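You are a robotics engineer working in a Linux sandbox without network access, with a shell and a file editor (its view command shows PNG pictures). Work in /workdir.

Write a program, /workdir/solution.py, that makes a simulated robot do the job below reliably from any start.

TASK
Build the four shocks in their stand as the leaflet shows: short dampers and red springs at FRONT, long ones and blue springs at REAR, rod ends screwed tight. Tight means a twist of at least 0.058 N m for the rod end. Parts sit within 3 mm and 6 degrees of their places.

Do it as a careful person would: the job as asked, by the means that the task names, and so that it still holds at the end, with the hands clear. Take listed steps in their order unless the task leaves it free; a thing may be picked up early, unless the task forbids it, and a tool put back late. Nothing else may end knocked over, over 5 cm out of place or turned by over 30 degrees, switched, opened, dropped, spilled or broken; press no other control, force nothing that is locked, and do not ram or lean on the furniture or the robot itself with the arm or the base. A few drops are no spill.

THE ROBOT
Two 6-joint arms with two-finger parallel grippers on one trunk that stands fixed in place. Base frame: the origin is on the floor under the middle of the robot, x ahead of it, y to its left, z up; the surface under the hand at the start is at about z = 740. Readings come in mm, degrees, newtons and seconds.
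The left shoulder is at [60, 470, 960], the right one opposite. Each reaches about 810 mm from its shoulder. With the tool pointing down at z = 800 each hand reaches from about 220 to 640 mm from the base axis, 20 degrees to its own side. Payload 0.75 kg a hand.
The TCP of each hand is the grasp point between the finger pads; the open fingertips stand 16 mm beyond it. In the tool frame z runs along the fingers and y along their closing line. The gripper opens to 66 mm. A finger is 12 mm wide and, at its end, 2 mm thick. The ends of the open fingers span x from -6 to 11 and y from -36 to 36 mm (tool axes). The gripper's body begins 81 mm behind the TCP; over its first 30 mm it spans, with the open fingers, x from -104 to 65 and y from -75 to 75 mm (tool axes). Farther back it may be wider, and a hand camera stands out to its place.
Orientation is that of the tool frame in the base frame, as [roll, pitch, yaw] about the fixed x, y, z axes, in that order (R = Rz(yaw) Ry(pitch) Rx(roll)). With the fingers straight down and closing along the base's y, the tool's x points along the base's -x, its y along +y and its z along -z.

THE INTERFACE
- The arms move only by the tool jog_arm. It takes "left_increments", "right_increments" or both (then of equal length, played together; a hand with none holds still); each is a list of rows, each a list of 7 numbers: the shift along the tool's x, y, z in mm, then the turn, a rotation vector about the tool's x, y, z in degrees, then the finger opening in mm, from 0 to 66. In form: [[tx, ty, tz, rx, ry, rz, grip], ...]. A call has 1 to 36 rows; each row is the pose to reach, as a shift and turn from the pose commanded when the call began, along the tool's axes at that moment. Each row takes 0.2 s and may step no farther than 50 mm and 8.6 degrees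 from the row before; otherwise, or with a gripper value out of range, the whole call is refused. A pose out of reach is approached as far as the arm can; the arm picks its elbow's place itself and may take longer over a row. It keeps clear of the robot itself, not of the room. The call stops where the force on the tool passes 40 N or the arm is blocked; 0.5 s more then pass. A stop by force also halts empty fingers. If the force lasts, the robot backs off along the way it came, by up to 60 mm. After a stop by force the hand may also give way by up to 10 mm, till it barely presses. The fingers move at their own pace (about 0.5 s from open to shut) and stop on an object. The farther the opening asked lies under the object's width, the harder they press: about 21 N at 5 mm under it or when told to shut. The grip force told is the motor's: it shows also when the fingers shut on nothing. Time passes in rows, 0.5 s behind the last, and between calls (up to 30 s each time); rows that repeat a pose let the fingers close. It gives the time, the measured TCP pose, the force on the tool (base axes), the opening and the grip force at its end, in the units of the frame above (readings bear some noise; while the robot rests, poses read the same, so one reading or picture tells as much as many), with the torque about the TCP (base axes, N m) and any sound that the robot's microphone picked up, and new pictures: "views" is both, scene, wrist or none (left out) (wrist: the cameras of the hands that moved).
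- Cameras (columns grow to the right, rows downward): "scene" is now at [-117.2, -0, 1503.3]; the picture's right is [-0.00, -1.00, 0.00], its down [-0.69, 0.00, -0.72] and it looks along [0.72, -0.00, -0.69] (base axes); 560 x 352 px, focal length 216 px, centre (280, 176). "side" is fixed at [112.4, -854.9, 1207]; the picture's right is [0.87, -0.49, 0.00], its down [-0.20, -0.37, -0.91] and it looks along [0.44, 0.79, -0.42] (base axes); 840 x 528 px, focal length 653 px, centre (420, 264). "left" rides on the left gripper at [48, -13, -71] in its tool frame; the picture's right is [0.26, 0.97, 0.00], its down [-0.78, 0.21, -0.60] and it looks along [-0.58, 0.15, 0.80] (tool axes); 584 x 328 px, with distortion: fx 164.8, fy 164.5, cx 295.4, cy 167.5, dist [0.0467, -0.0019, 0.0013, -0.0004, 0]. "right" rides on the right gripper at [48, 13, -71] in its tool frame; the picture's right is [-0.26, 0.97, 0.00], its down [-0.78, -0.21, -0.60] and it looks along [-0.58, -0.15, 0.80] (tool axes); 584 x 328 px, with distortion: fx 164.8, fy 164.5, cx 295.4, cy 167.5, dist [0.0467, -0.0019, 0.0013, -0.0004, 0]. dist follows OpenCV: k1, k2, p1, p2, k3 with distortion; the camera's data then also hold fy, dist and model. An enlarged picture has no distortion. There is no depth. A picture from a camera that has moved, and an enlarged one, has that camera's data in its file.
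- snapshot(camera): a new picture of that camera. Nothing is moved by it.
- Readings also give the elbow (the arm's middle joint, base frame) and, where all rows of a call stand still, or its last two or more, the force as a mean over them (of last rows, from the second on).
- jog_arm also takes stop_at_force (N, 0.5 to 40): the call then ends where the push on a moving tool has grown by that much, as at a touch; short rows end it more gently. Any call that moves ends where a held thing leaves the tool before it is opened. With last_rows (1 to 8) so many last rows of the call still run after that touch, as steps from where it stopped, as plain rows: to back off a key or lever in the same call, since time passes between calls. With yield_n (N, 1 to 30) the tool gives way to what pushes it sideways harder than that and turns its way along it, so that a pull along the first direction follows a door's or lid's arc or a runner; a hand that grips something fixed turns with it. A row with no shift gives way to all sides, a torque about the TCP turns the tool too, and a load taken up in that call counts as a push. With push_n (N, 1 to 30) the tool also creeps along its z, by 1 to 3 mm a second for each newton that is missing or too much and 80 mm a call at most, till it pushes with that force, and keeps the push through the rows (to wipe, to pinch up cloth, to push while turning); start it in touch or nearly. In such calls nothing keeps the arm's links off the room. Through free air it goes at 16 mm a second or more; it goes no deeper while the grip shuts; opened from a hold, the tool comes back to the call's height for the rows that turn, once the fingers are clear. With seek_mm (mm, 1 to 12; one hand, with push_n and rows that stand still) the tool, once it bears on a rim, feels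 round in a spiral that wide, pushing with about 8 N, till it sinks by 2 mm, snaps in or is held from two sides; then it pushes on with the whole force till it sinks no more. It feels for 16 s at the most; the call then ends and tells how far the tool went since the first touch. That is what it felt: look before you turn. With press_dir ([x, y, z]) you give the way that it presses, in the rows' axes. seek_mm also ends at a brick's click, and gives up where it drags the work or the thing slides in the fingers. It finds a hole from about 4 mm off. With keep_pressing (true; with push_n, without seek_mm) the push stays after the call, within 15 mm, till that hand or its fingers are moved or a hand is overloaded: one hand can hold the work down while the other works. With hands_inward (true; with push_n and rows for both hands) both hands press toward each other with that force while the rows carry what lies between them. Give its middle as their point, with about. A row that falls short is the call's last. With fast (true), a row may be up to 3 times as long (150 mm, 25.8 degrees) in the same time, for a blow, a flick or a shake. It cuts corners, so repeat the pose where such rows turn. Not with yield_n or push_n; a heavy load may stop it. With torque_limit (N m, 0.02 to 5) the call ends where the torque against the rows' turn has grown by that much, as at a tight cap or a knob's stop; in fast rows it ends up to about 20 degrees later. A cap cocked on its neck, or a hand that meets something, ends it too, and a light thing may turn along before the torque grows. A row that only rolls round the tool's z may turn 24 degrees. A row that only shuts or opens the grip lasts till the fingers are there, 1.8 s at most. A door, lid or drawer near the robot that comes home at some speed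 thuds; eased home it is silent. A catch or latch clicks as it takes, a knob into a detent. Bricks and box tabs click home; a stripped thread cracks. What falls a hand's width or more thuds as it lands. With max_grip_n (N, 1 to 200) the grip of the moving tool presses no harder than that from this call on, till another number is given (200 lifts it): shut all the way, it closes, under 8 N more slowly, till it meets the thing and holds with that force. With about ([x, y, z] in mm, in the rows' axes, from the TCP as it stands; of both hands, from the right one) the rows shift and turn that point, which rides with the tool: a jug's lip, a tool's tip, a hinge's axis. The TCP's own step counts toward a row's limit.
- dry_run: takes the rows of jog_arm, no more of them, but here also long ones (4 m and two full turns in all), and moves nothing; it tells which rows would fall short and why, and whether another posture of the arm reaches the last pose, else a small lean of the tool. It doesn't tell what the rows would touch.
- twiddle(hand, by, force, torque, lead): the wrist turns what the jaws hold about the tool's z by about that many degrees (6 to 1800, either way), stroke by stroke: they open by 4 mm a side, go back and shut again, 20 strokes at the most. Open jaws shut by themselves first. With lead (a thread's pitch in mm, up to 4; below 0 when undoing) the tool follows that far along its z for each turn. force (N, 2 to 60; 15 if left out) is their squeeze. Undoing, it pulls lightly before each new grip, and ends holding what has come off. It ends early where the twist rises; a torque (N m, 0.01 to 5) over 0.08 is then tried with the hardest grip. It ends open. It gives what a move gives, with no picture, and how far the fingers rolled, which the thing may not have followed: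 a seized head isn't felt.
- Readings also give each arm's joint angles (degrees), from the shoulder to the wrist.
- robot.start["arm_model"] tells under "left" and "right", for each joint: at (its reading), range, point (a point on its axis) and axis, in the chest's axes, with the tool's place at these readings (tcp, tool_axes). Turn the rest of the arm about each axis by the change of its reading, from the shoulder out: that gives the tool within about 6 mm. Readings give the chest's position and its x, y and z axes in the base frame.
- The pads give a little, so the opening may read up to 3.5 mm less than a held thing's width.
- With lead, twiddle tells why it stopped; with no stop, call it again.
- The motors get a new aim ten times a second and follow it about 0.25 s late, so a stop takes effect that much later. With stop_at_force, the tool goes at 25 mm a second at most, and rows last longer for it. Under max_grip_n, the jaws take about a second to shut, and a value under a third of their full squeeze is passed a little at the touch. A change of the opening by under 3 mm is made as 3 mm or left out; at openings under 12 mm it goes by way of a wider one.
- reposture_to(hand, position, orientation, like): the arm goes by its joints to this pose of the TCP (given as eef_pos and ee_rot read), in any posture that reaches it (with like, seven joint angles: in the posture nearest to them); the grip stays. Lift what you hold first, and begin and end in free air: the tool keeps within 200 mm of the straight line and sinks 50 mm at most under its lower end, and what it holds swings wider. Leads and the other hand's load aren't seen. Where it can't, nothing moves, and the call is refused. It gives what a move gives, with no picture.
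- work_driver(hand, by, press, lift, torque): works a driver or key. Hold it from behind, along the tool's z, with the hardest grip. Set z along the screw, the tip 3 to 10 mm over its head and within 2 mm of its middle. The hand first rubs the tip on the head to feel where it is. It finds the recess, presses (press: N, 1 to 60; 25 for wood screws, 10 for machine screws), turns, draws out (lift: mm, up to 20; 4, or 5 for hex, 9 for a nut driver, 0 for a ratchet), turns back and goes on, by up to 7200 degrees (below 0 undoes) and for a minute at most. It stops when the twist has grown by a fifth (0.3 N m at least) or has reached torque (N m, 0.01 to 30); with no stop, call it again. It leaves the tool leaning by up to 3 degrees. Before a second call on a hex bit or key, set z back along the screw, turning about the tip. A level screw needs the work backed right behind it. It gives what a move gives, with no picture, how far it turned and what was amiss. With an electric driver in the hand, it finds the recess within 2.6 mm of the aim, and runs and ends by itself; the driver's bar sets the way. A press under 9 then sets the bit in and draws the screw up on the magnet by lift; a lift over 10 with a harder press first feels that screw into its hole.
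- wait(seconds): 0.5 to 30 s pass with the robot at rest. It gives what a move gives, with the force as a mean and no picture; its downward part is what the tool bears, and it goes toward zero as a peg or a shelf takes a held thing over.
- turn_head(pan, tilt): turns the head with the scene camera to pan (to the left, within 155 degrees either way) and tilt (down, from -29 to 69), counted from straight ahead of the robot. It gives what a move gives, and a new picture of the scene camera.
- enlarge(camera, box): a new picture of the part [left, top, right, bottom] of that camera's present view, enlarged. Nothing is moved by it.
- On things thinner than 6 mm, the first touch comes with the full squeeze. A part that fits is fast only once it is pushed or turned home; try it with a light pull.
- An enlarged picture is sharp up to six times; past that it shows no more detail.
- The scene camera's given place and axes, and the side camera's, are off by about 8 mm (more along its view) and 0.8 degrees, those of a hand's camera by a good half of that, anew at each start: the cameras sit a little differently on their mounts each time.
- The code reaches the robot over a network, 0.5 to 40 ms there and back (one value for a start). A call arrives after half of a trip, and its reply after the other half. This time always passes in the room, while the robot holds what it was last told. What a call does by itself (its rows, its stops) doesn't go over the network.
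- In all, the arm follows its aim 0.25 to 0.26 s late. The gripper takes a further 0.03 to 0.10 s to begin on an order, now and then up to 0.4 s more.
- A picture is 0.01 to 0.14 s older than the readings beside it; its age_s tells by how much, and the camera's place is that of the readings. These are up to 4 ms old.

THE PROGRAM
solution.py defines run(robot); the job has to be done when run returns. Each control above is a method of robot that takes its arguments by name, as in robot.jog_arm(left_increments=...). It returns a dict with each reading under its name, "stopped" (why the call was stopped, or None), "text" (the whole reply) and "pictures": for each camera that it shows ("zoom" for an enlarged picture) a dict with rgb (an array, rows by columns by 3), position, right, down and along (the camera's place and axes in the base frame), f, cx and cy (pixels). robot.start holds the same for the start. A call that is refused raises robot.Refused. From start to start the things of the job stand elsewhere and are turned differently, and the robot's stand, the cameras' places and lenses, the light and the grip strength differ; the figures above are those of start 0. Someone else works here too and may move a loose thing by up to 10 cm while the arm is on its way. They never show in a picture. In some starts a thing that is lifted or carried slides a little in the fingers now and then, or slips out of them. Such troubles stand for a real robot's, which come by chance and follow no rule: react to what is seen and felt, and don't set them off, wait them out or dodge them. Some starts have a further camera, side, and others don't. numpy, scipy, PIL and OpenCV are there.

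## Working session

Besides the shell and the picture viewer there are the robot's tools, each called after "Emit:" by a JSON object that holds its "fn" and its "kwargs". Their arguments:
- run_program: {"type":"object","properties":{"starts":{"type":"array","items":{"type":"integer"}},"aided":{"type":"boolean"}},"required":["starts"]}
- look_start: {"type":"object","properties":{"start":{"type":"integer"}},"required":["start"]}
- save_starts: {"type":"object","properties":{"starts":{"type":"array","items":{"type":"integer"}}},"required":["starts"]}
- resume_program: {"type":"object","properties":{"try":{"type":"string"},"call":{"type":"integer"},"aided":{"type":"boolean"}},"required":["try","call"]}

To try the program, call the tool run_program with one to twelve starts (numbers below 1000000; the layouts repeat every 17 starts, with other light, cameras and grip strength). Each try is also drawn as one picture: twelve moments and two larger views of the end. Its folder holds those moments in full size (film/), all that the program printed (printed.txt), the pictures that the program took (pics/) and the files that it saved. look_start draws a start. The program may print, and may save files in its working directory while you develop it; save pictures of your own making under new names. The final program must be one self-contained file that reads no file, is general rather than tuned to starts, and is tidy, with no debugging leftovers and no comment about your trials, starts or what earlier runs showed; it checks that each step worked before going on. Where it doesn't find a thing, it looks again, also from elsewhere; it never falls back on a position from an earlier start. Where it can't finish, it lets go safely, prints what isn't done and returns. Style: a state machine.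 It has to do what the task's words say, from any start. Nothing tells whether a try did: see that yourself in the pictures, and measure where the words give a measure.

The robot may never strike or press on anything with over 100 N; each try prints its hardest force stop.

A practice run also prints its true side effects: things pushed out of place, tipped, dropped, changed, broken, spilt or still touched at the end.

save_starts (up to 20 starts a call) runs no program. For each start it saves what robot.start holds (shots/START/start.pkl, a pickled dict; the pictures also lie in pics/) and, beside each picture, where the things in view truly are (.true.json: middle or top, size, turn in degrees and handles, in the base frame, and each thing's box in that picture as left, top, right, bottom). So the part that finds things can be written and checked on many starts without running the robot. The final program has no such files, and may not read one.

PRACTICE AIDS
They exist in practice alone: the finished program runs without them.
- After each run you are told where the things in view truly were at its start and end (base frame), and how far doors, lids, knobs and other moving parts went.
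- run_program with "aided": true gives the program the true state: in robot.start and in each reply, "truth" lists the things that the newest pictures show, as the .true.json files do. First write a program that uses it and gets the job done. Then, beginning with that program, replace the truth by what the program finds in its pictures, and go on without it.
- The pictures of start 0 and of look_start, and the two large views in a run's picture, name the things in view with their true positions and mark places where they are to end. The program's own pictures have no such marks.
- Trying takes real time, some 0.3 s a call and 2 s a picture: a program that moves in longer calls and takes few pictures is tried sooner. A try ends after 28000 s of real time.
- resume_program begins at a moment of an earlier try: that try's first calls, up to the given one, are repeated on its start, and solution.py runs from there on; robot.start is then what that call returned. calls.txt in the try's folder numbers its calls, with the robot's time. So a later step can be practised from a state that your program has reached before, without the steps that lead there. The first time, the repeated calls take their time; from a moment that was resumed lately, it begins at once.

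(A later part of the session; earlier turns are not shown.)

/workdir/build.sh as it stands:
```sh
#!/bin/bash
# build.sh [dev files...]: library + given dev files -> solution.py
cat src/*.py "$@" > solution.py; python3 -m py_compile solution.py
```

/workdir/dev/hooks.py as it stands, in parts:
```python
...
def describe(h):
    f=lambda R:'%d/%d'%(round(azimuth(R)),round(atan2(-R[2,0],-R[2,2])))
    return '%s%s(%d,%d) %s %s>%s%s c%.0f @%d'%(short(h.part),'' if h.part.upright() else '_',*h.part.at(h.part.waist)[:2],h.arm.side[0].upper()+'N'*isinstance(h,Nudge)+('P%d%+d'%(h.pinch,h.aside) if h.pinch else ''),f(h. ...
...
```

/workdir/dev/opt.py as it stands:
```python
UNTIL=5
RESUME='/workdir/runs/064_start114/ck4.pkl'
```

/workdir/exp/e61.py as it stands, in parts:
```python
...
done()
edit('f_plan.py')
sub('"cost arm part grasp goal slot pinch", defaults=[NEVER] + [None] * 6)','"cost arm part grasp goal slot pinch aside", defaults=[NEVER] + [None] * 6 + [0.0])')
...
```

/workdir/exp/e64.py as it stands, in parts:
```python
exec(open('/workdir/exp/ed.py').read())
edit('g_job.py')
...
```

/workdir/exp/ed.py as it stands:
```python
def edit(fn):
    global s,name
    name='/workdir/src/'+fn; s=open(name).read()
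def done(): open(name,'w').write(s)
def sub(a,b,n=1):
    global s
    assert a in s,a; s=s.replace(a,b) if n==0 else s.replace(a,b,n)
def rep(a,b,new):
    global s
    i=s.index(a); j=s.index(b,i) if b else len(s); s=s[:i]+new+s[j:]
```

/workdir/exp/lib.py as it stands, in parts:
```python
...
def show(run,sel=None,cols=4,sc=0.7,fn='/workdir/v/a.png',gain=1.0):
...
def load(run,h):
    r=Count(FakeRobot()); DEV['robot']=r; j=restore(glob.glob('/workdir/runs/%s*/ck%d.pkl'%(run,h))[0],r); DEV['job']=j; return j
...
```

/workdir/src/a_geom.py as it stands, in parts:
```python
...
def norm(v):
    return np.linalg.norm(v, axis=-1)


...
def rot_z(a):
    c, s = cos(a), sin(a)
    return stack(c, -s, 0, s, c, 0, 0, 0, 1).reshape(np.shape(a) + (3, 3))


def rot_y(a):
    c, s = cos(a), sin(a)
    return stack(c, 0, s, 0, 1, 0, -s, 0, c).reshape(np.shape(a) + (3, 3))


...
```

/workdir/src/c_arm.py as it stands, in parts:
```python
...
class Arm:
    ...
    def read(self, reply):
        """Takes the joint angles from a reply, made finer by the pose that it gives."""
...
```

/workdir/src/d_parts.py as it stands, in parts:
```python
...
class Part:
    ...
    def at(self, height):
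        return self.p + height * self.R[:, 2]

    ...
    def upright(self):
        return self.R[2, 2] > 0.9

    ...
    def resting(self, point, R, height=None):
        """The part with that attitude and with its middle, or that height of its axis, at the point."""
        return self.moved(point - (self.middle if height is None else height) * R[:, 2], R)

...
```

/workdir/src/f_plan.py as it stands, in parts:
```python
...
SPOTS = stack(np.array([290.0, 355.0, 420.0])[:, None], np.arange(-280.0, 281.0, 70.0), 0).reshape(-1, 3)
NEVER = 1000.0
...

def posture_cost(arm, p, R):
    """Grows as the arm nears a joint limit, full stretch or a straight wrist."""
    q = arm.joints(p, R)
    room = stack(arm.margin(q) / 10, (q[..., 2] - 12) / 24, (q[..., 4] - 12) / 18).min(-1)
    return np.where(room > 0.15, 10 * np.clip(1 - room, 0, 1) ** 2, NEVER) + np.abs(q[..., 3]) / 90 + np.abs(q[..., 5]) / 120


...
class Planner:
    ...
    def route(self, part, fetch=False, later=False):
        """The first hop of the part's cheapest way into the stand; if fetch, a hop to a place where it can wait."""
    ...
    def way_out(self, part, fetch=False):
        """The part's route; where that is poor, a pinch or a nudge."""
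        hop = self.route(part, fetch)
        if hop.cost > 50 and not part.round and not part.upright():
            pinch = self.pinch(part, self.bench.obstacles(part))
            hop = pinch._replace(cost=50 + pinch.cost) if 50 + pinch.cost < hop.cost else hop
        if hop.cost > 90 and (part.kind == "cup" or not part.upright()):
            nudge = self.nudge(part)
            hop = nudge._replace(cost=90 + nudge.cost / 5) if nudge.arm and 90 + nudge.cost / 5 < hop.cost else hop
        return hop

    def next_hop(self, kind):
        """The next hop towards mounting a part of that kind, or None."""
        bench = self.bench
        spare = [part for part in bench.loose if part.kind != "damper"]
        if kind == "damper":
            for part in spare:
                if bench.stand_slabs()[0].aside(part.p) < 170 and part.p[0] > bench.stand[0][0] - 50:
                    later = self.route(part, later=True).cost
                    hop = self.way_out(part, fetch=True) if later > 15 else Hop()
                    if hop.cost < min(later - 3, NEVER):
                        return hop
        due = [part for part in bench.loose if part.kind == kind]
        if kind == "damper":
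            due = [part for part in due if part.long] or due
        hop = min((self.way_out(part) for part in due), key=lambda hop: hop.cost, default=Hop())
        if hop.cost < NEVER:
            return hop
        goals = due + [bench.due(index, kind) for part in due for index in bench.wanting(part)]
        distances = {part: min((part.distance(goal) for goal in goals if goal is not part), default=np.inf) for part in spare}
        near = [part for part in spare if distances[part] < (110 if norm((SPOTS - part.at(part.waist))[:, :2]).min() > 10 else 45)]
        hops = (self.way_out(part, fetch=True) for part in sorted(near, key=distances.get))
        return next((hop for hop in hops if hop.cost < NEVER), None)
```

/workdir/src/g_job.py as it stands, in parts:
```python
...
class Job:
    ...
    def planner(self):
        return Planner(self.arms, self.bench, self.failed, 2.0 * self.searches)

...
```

```bash
cd /workdir; cat > exp/s5.py <<'E'
exec(open('/workdir/exp/lib.py').read())
job=load('064_start114',int(sys.argv[1])); job.failed=[]; B=job.bench; p=[p for p in B.loose if p.kind=='damper' and not p.upright()][0]
for yaw in (-135,20):
  o=[]
  for roll in range(0,180,15):
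    q=p.resting(np.array([355,-140,11.3]),rot_z(yaw)@rot_y(95)@rot_z(roll)); p.p,p.R=q.p,q.R
    hop=job.planner().route(p); o.append('%d:%s'%(roll,describe(hop).split(' ',1)[1].split('@')[0] if hop.cost<NEVER else None))
  print(sys.argv[1],yaw,'| '.join(o))
E
(python3 exp/s5.py 5 > v/o1.txt &  python3 exp/s5.py 12 > v/o2.txt; wait); cat v/o1.txt v/o2.txt
```

```text
5 -135 0:R 45/-10>105/-10(290,-280)_ c35 | 15:R 45/-10>105/-10(290,-280)_ c36 | 30:R 45/0>-135/0(290,-70)_ c86 | 45:None| 60:R 45/0>-135/0(290,-70)_ c86 | 75:R 45/-10>105/-10(290,-280)_ c35 | 90:R 45/-10>105/-10(290,-280)_ c35 | 105:R 45/-10>105/-10(290,-280)_ c36 | 120:R 45/5>-165/5(290,-280)_ c48 | 135:None| 150:R 45/0>-135/0(290,-70)_ c102 | 165:R 45/-10>105/-10(290,-280)_ c39 
5 20 0:R 20/-30>0/65#3 c13 | 15:R 20/-30>-15/65#3 c13 | 30:R 20/-10>35/-10(290,0)_ c94 | 45:None| 60:R 20/-10>35/-10(290,0)_ c93 | 75:R 20/-30>105/65#3 c13 | 90:R 20/-30>90/65#3 c13 | 105:R 20/-30>75/65#3 c13 | 120:R 20/-25>60/70#3 c18 | 135:None| 150:R 20/-30>30/65#0 c78 | 165:R 20/-30>15/65#3 c14 
12 -135 0:R 45/5>-165/5(290,-280)_ c35 | 15:R 45/5>-165/5(290,-280)_ c36 | 30:None| 45:None| 60:None| 75:R 45/5>-165/5(290,-280)_ c35 | 90:R 45/5>-165/5(290,-280)_ c35 | 105:R 45/5>-165/5(290,-280)_ c36 | 120:R 45/5>-165/5(290,-280)_ c48 | 135:None| 150:None| 165:R 45/5>-165/5(290,-280)_ c39 
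12 20 0:R 20/-30>0/65#3 c13 | 15:R 20/-30>-15/65#3 c13 | 30:None| 45:None| 60:None| 75:R 20/-30>105/65#3 c13 | 90:R 20/-30>90/65#3 c13 | 105:R 20/-30>75/65#3 c13 | 120:R 20/-25>60/70#3 c18 | 135:None| 150:None| 165:R 20/-30>15/65#3 c14 
```

```bash
cd /workdir; python3 - <<'E'
exec(open('/workdir/exp/ed.py').read())
edit('f_plan.py')
sub('''        if hop.cost > 50 and not part.round and not part.upright():''','''        in_the_open = part.kind == "damper" and off_spots(part) < 22
        if hop.cost > 50 and not (part.round or part.upright() or in_the_open):''')
sub('''def posture_cost(''','''def off_spots(part):
    """How far the part is from the nearest of the spots where parts are put down."""
    return norm((SPOTS - part.at(part.waist))[:, :2]).min()


def posture_cost(''')
sub('''(110 if norm((SPOTS - part.at(part.waist))[:, :2]).min() > 10 else 45)''','''(110 if off_spots(part) > 10 else 45)''')
done()
E
printf "UNTIL=12\nRESUME='/workdir/runs/064_start114/ck5.pkl'\n" > dev/opt.py; ./build.sh dev/hooks.py dev/opt.py
```

```text
(no output)
```

Emit:
{"fn": "resume_program", "kwargs": {"try": "064_start114", "call": 472}}

```text
start 114: the program ran to its end; ended at 915 s after 521 calls; force stops 0; side effects: none; picture: runs/067_start114/film.png
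truly, at the start (base frame, mm): short damper middle [568.0, 148.0, 801.0], turned -97.0 degrees; red spring middle [466.0, 200.0, 769.0], turned 94.0 degrees; spring cup middle [369.0, -395.0, 747.0], turned -72.0 degrees; short damper middle [564.0, 244.0, 801.0], turned -90.0 degrees; red spring middle [567.0, 418.0, 769.0], turned 130.0 degrees; spring cup middle [399.0, 4.0, 747.0], turned -110.0 degrees; long damper middle [566.0, 196.0, 809.0], turned -83.0 degrees; blue spring middle [348.0, 76.0, 777.0], turned 47.0 degrees; spring cup middle [498.0, -188.0, 747.0], turned 66.0 degrees; long damper middle [569.0, 100.0, 809.0], turned -76.0 degrees; blue spring middle [514.0, 329.0, 777.0], turned 152.0 degrees; spring cup middle [417.0, -321.0, 747.0], turned -69.0 degrees; rod end middle [586.0, -163.0, 745.0], turned -162.0 degrees; rod end middle [593.0, -242.0, 766.0], turned -94.0 degrees; rod end middle [575.0, -294.0, 759.0], turned -6.0 degrees; rod end middle [562.0, -367.0, 745.0], turned 19.0 degrees
truly, at the end (base frame, mm): short damper middle [505.0, 84.0, 805.0], turned -89.0 degrees; red spring middle [466.0, 200.0, 769.0], turned 94.0 degrees; spring cup middle [369.0, -395.0, 747.0], turned -72.0 degrees; short damper middle [505.0, 28.0, 805.0], turned -90.0 degrees; red spring middle [505.0, 84.0, 814.0], turned 98.0 degrees; spring cup middle [399.0, 4.0, 747.0], turned -110.0 degrees; long damper middle [505.0, -84.0, 813.0], turned -90.0 degrees; blue spring middle [505.0, -84.0, 822.0], turned 59.0 degrees; spring cup middle [498.0, -188.0, 747.0], turned 66.0 degrees; long damper middle [505.0, -28.0, 813.0], turned -89.0 degrees; blue spring middle [514.0, 329.0, 777.0], turned 152.0 degrees; spring cup middle [417.0, -321.0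, 747.0], turned -69.0 degrees; rod end middle [359.0, -205.0, 745.0], turned -39.0 degrees; rod end middle [593.0, -242.0, 766.0], turned -94.0 degrees; rod end middle [575.0, -294.0, 759.0], turned -6.0 degrees; rod end middle [562.0, -367.0, 745.0], turned 19.0 degrees
Not done: shock 1 from the front lacks its cup, rod end.
Not done: shock 2 from the front lacks its spring, cup, rod end.
Not done: shock 3 from the front lacks its spring, cup, rod end.
Not done: shock 4 from the front lacks its cup, rod end.
hops 12 calls 993 265 s cpu 89 mem 482 ['pick the long damper is not where it was'] ["SOUND 473 heard: thud, thud, thud ['travel', 'swing', 'glide', 'send']"] []
```

```bash
cd /workdir; grep -v "^ guide\|^wide\|^watch\|^gone" runs/067_start114/notes.txt | sed 's/^  parts.*\(D_[^ ]*\).*/  \1/' | cut -c1-160 | head -56; python3 - <<'E'
exec(open('/workdir/exp/lib.py').read())
show('067_start114',['h5_sight','h6_sight','h7_sight','h8_sight','h9_sight','h10_sight'],cols=3,sc=0.7)
E
```

```text
HOP 5 D_(601,-30) RP62+0 75/40>-172/40(352,-136)_ c72 @472
SOUND 473 heard: thud, thud, thud ['travel', 'swing', 'glide', 'send']
sight 0.15 0.09 (-7.2,9.0,0.8) (-55.5,-22.9,19.5)
TROUBLE pick the long damper is not where it was
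search 10 []
  D_(367,-275,10)
HOP 6 e_(585,-157) RP19+0 -90/-20>45/-20(355,-209)_ c60 @650
sight 0.85 0.77 (-0.7,0.0,-0.4) (-0.0,-0.0,-0.5)
reach 0.55
grip 12.7
carried 12.4
laid 0.63
open 45.6
search 2 []
  D_(367,-275,10)
HOP 7 D_(371,-275) RN 90/0>90/0(371,-245)_ c93 @716
sight 0.53 0.82 (0.3,-0.3,0.7) (35.9,-0.2,-3.1)
HOP 8 D_(372,-276) R 0/-35>0/60#3 c13 @720
sight 0.77 0.85 (-0.5,0.5,-1.0) (-12.0,0.0,1.4)
reach 0.98
grip 18.1
carried 18.1
gauge 0.93 0.96 (0.8,-0.3,-0.8) (-0.2,-0.9,3.2)
depth 15.5 41:(0.4,-0.7,2.0)(0.8,-1.6,-15.5)
open 42.1
check 0.90 0.71 (0.1,0.2,-0.6) (1.3,0.3,-0.0)
HOP 9 d(567,148) L -38/20>-37/20#0 c1 @776
sight 0.67 0.67 (0.8,0.3,-0.3) (0.0,0.0,-0.0)
reach 0.56
grip 18.1
carried 18.1
gauge 0.77 0.87 (0.1,0.2,0.1) (-0.4,-0.0,-6.1)
depth 14.7 21:(-0.2,-0.8,1.4)(2.4,0.1,-14.7)
open 42.1
check 0.82 0.74 (-0.5,0.0,-1.1) (0.4,0.9,0.0)
HOP 10 d(564,244) L 1/40>0/40#1 c5 @826
sight 0.70 0.80 (0.8,1.0,-0.2) (0.0,0.0,-0.0)
reach 0.53
grip 18.1
carried 18.1
gauge 0.99 0.99 (0.2,0.8,0.4) (0.7,-0.5,-1.3)
depth 15.2 21:(0.3,-0.2,1.9)(0.5,0.3,-15.2)
open 42.1
check 0.77 0.85 (0.0,0.3,-0.5) (-0.3,1.2,-0.0)
HOP 11 S(347,75) R 68/25>68/25#3 c1 @879
sight 0.98 1.0 (0.2,-0.1,-0.6) (0.0,0.0,0.0)
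reach 1.00
grip 23.5
carried 23.2
gauge 0.72 0.73 (1.7,3.0,0.7) (4.6,-3.0,0.1)
depth 46.6 25:(0.5,-0.2,2.5)(0.5,-0.5,-22.5)
open 48.3
check 0.77 0.74 (-0.8,-0.6,-0.3) (0.8,-0.6,-0.0)
HOP 12 s(567,417) L -8/20>-37/20#0 c1 @937
sight 1.00 1.0 (-0.2,0.1,0.1) (0.0,-0.0,0.0)
reach 1.4
```

View /workdir/v/a.png

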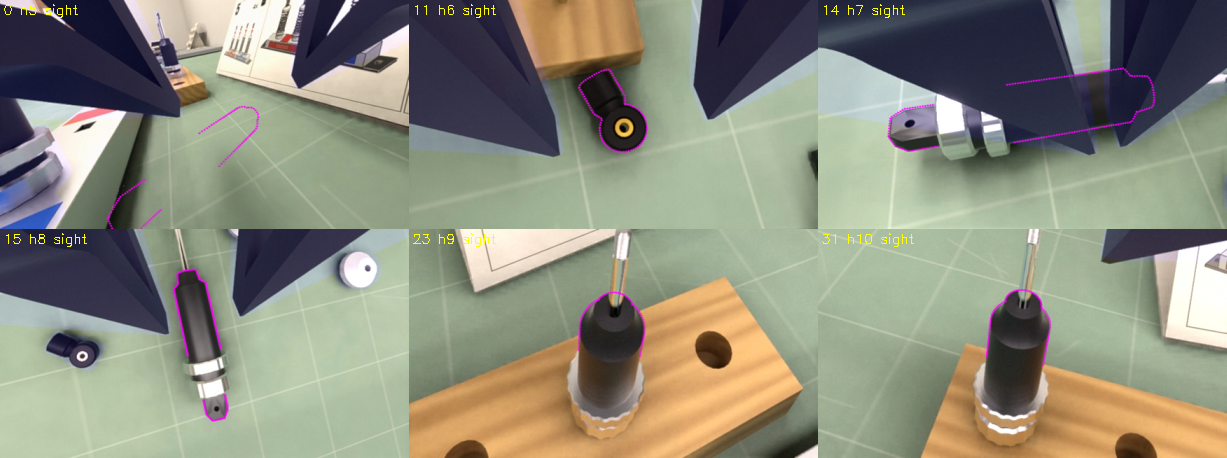

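```bash
cd /workdir; printf "UNTIL=9\nRESUME='/workdir/runs/066_start114/ck5.pkl'\n" > dev/opt.py; ./build.sh dev/hooks.py dev/opt.py
```

```text
(no output)
```

Emit:
{"fn": "resume_program", "kwargs": {"try": "066_start114", "call": 437}}

```text
start 114: the program ran to its end; ended at 789 s after 465 calls; force stops 0; side effects: none; picture: runs/068_start114/film.png
truly, at the start (base frame, mm): short damper middle [568.0, 148.0, 801.0], turned -97.0 degrees; red spring middle [466.0, 200.0, 769.0], turned 94.0 degrees; spring cup middle [369.0, -395.0, 747.0], turned -72.0 degrees; short damper middle [564.0, 244.0, 801.0], turned -90.0 degrees; red spring middle [567.0, 418.0, 769.0], turned 130.0 degrees; spring cup middle [399.0, 4.0, 747.0], turned -110.0 degrees; long damper middle [566.0, 196.0, 809.0], turned -83.0 degrees; blue spring middle [348.0, 76.0, 777.0], turned 47.0 degrees; spring cup middle [498.0, -188.0, 747.0], turned 66.0 degrees; long damper middle [569.0, 100.0, 809.0], turned -76.0 degrees; blue spring middle [514.0, 329.0, 777.0], turned 152.0 degrees; spring cup middle [417.0, -321.0, 747.0], turned -69.0 degrees; rod end middle [586.0, -163.0, 745.0], turned -162.0 degrees; rod end middle [593.0, -242.0, 766.0], turned -94.0 degrees; rod end middle [575.0, -294.0, 759.0], turned -6.0 degrees; rod end middle [562.0, -367.0, 745.0], turned 19.0 degrees
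truly, at the end (base frame, mm): short damper middle [505.0, 84.0, 805.0], turned -90.0 degrees; red spring middle [466.0, 200.0, 769.0], turned 94.0 degrees; spring cup middle [369.0, -395.0, 747.0], turned -72.0 degrees; short damper middle [505.0, 28.0, 805.0], turned -90.0 degrees; red spring middle [567.0, 418.0, 769.0], turned 130.0 degrees; spring cup middle [399.0, 4.0, 747.0], turned -110.0 degrees; long damper middle [505.0, -84.0, 813.0], turned -89.0 degrees; blue spring middle [504.0, -85.0, 822.0], turned 49.0 degrees; spring cup middle [523.0, -150.0, 747.0], turned -149.0 degrees; long damper middle [505.0, -28.0, 813.0], turned -89.0 degrees; blue spring middle [514.0, 329.0, 777.0], turned 152.0 degrees; spring cup middle [417.0, -321.0, 747.0], turned -69.0 degrees; rod end middle [586.0, -163.0, 745.0], turned -162.0 degrees; rod end middle [593.0, -242.0, 766.0], turned -94.0 degrees; rod end middle [575.0, -294.0, 759.0], turned -6.0 degrees; rod end middle [562.0, -367.0, 745.0], turned 19.0 degrees
Not done: shock 1 from the front lacks its spring, cup, rod end.
Not done: shock 2 from the front lacks its spring, cup, rod end.
Not done: shock 3 from the front lacks its spring, cup, rod end.
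Not done: shock 4 from the front lacks its cup, rod end.
hops 9 calls 902 251 s cpu 85 mem 657 ['pick the long damper is not where it was'] ["SOUND 627 heard: thud ['travel', 'swing', 'glide', 'send']"] []
```

```bash
cd /workdir; grep -v "^ guide\|^wide\|^watch\|^gone" runs/068_start114/notes.txt | sed 's/^  parts.*\(D_[^ ]*\).*/  \1/' | cut -c1-160 | head -26; python3 - <<'E'
exec(open('/workdir/exp/lib.py').read())
show('068_start114',['h5_sight','h6_sight','h7_sight'],cols=3,sc=0.7)
E
```

```text
HOP 5 D_(606,8) LP62+0 -45/40>-180/40(352,276)_ c69 @437
sight 0.00 0.00 (0.0,-12.0,-1.3) (35.7,4.6,-17.2)
TROUBLE pick the long damper is not where it was
search 10 [('long damper', 1)]
  parts d(564,244,60) c(399,3,7) S(347,75,36) c(498,-187,7) s(465,199,29) e_(563,-367,4) d(567,148,60) c(369,-394,6) s(567,418,28) c(417,-320,7) e_(586,-163,5) 
HOP 6 d(567,148) L -38/20>-37/20#0 c1 @615
sight 0.67 0.68 (0.3,0.8,-0.3) (0.0,0.0,-0.0)
reach 0.49
grip 18.1
carried 18.1
SOUND 627 heard: thud ['travel', 'swing', 'glide', 'send']
gauge 0.76 0.88 (0.7,-0.4,-0.2) (-0.8,-0.1,-6.5)
depth 14.9 22:(-0.9,-0.8,0.7)(2.1,0.1,-14.9)
open 42.1
check 0.83 0.73 (-0.1,0.4,-1.0) (0.3,0.8,0.0)
search 4 []
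  D_(524,-187,10)
HOP 7 D_(527,-190) R -43/-35>75/60#3 c9 @735
sight 0.79 0.90 (0.0,-0.3,-0.8) (-0.0,-0.0,-0.2)
reach 2.0
grip 18.1
carried 18.1
gauge 0.93 0.94 (-0.7,0.6,-1.1) (1.3,0.2,6.7)
depth 16.0 25:(0.6,0.7,2.2)(1.1,1.7,-16.0)
open 41.9
check 0.86 0.82 (-0.2,0.1,-0.2) (-0.2,-1.0,0.0)
```

View /workdir/runs/068_start114/film.png

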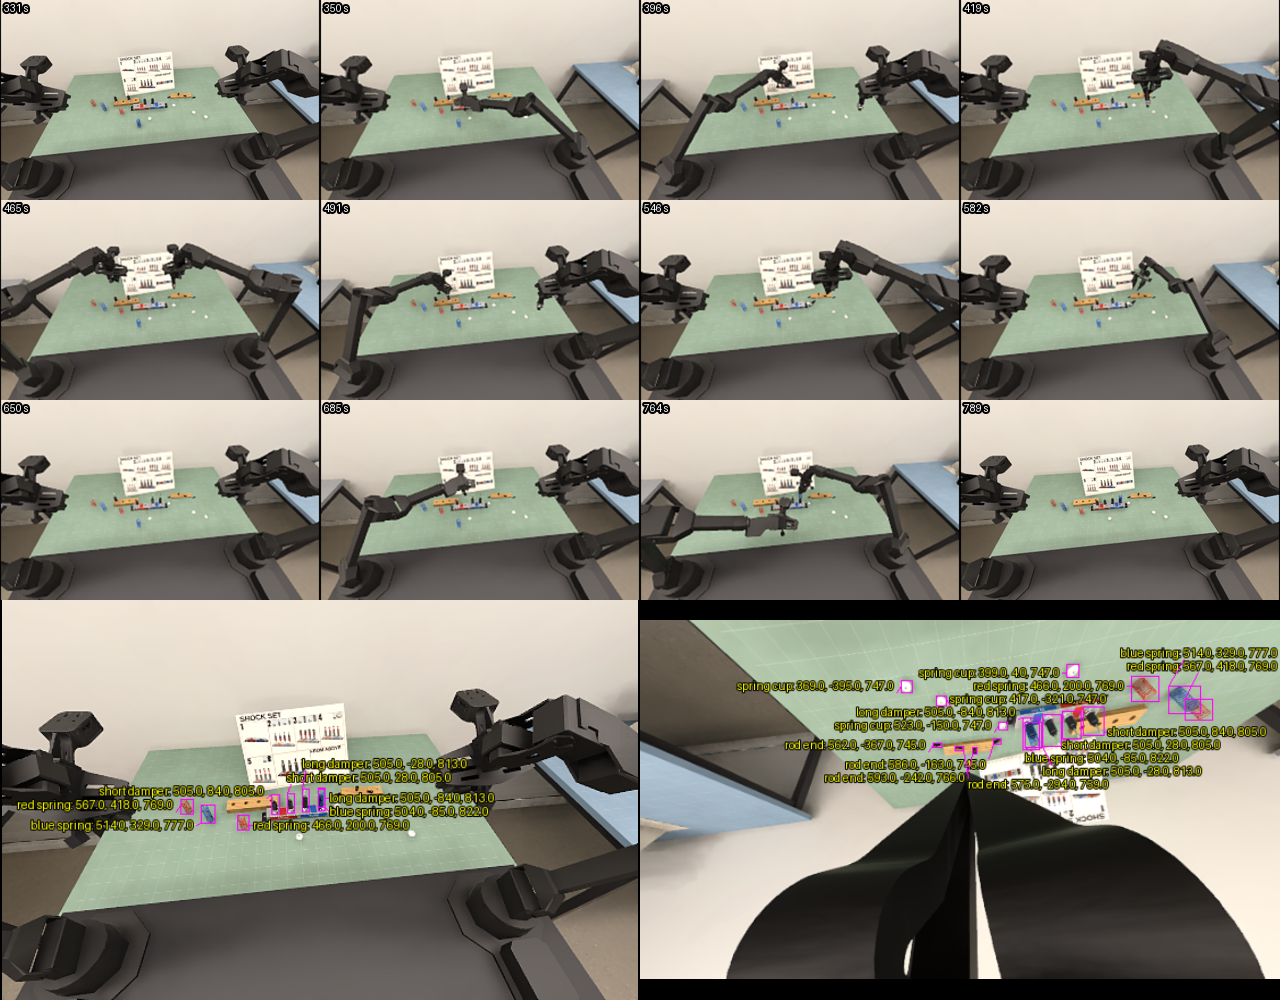

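```bash
cd /workdir; printf "UNTIL=9\nRESUME='/workdir/runs/064_start114/ck4.pkl'\n" > dev/opt.py; ./build.sh dev/hooks.py dev/opt.py
```

```text
(no output)
```

Emit:
{"fn": "resume_program", "kwargs": {"try": "064_start114", "call": 354}}

```text
start 114: the program ran to its end; ended at 729 s after 361 calls; force stops 0; side effects: none; picture: runs/069_start114/film.png
truly, at the start (base frame, mm): short damper middle [568.0, 148.0, 801.0], turned -97.0 degrees; red spring middle [466.0, 200.0, 769.0], turned 94.0 degrees; spring cup middle [369.0, -395.0, 747.0], turned -72.0 degrees; short damper middle [564.0, 244.0, 801.0], turned -90.0 degrees; red spring middle [567.0, 418.0, 769.0], turned 130.0 degrees; spring cup middle [399.0, 4.0, 747.0], turned -110.0 degrees; long damper middle [566.0, 196.0, 809.0], turned -83.0 degrees; blue spring middle [348.0, 76.0, 777.0], turned 47.0 degrees; spring cup middle [498.0, -188.0, 747.0], turned 66.0 degrees; long damper middle [569.0, 100.0, 809.0], turned -76.0 degrees; blue spring middle [514.0, 329.0, 777.0], turned 152.0 degrees; spring cup middle [417.0, -321.0, 747.0], turned -69.0 degrees; rod end middle [586.0, -163.0, 745.0], turned -162.0 degrees; rod end middle [593.0, -242.0, 766.0], turned -94.0 degrees; rod end middle [575.0, -294.0, 759.0], turned -6.0 degrees; rod end middle [562.0, -367.0, 745.0], turned 19.0 degrees
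truly, at the end (base frame, mm): short damper middle [505.0, 84.0, 805.0], turned -89.0 degrees; red spring middle [506.0, 28.0, 814.0], turned -146.0 degrees; spring cup middle [369.0, -395.0, 747.0], turned -72.0 degrees; short damper middle [505.0, 28.0, 805.0], turned -90.0 degrees; red spring middle [504.0, 84.0, 814.0], turned 100.0 degrees; spring cup middle [399.0, 4.0, 747.0], turned -110.0 degrees; long damper middle [505.0, -84.0, 813.0], turned -90.0 degrees; blue spring middle [505.0, -85.0, 822.0], turned 67.0 degrees; spring cup middle [498.0, -188.0, 747.0], turned 66.0 degrees; long damper middle [505.0, -28.0, 813.0], turned -89.0 degrees; blue spring middle [514.0, 329.0, 777.0], turned 152.0 degrees; spring cup middle [417.0, -321.0, 747.0], turned -69.0 degrees; rod end middle [586.0, -163.0, 745.0], turned -162.0 degrees; rod end middle [593.0, -242.0, 766.0], turned -94.0 degrees; rod end middle [575.0, -294.0, 759.0], turned -6.0 degrees; rod end middle [562.0, -367.0, 745.0], turned 19.0 degrees
Not done: shock 1 from the front lacks its cup, rod end.
Not done: shock 2 from the front lacks its cup, rod end.
Not done: shock 3 from the front lacks its spring, cup, rod end.
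Not done: shock 4 from the front lacks its cup, rod end.
hops 9 calls 715 190 s cpu 25 mem 227 [] [] []
```

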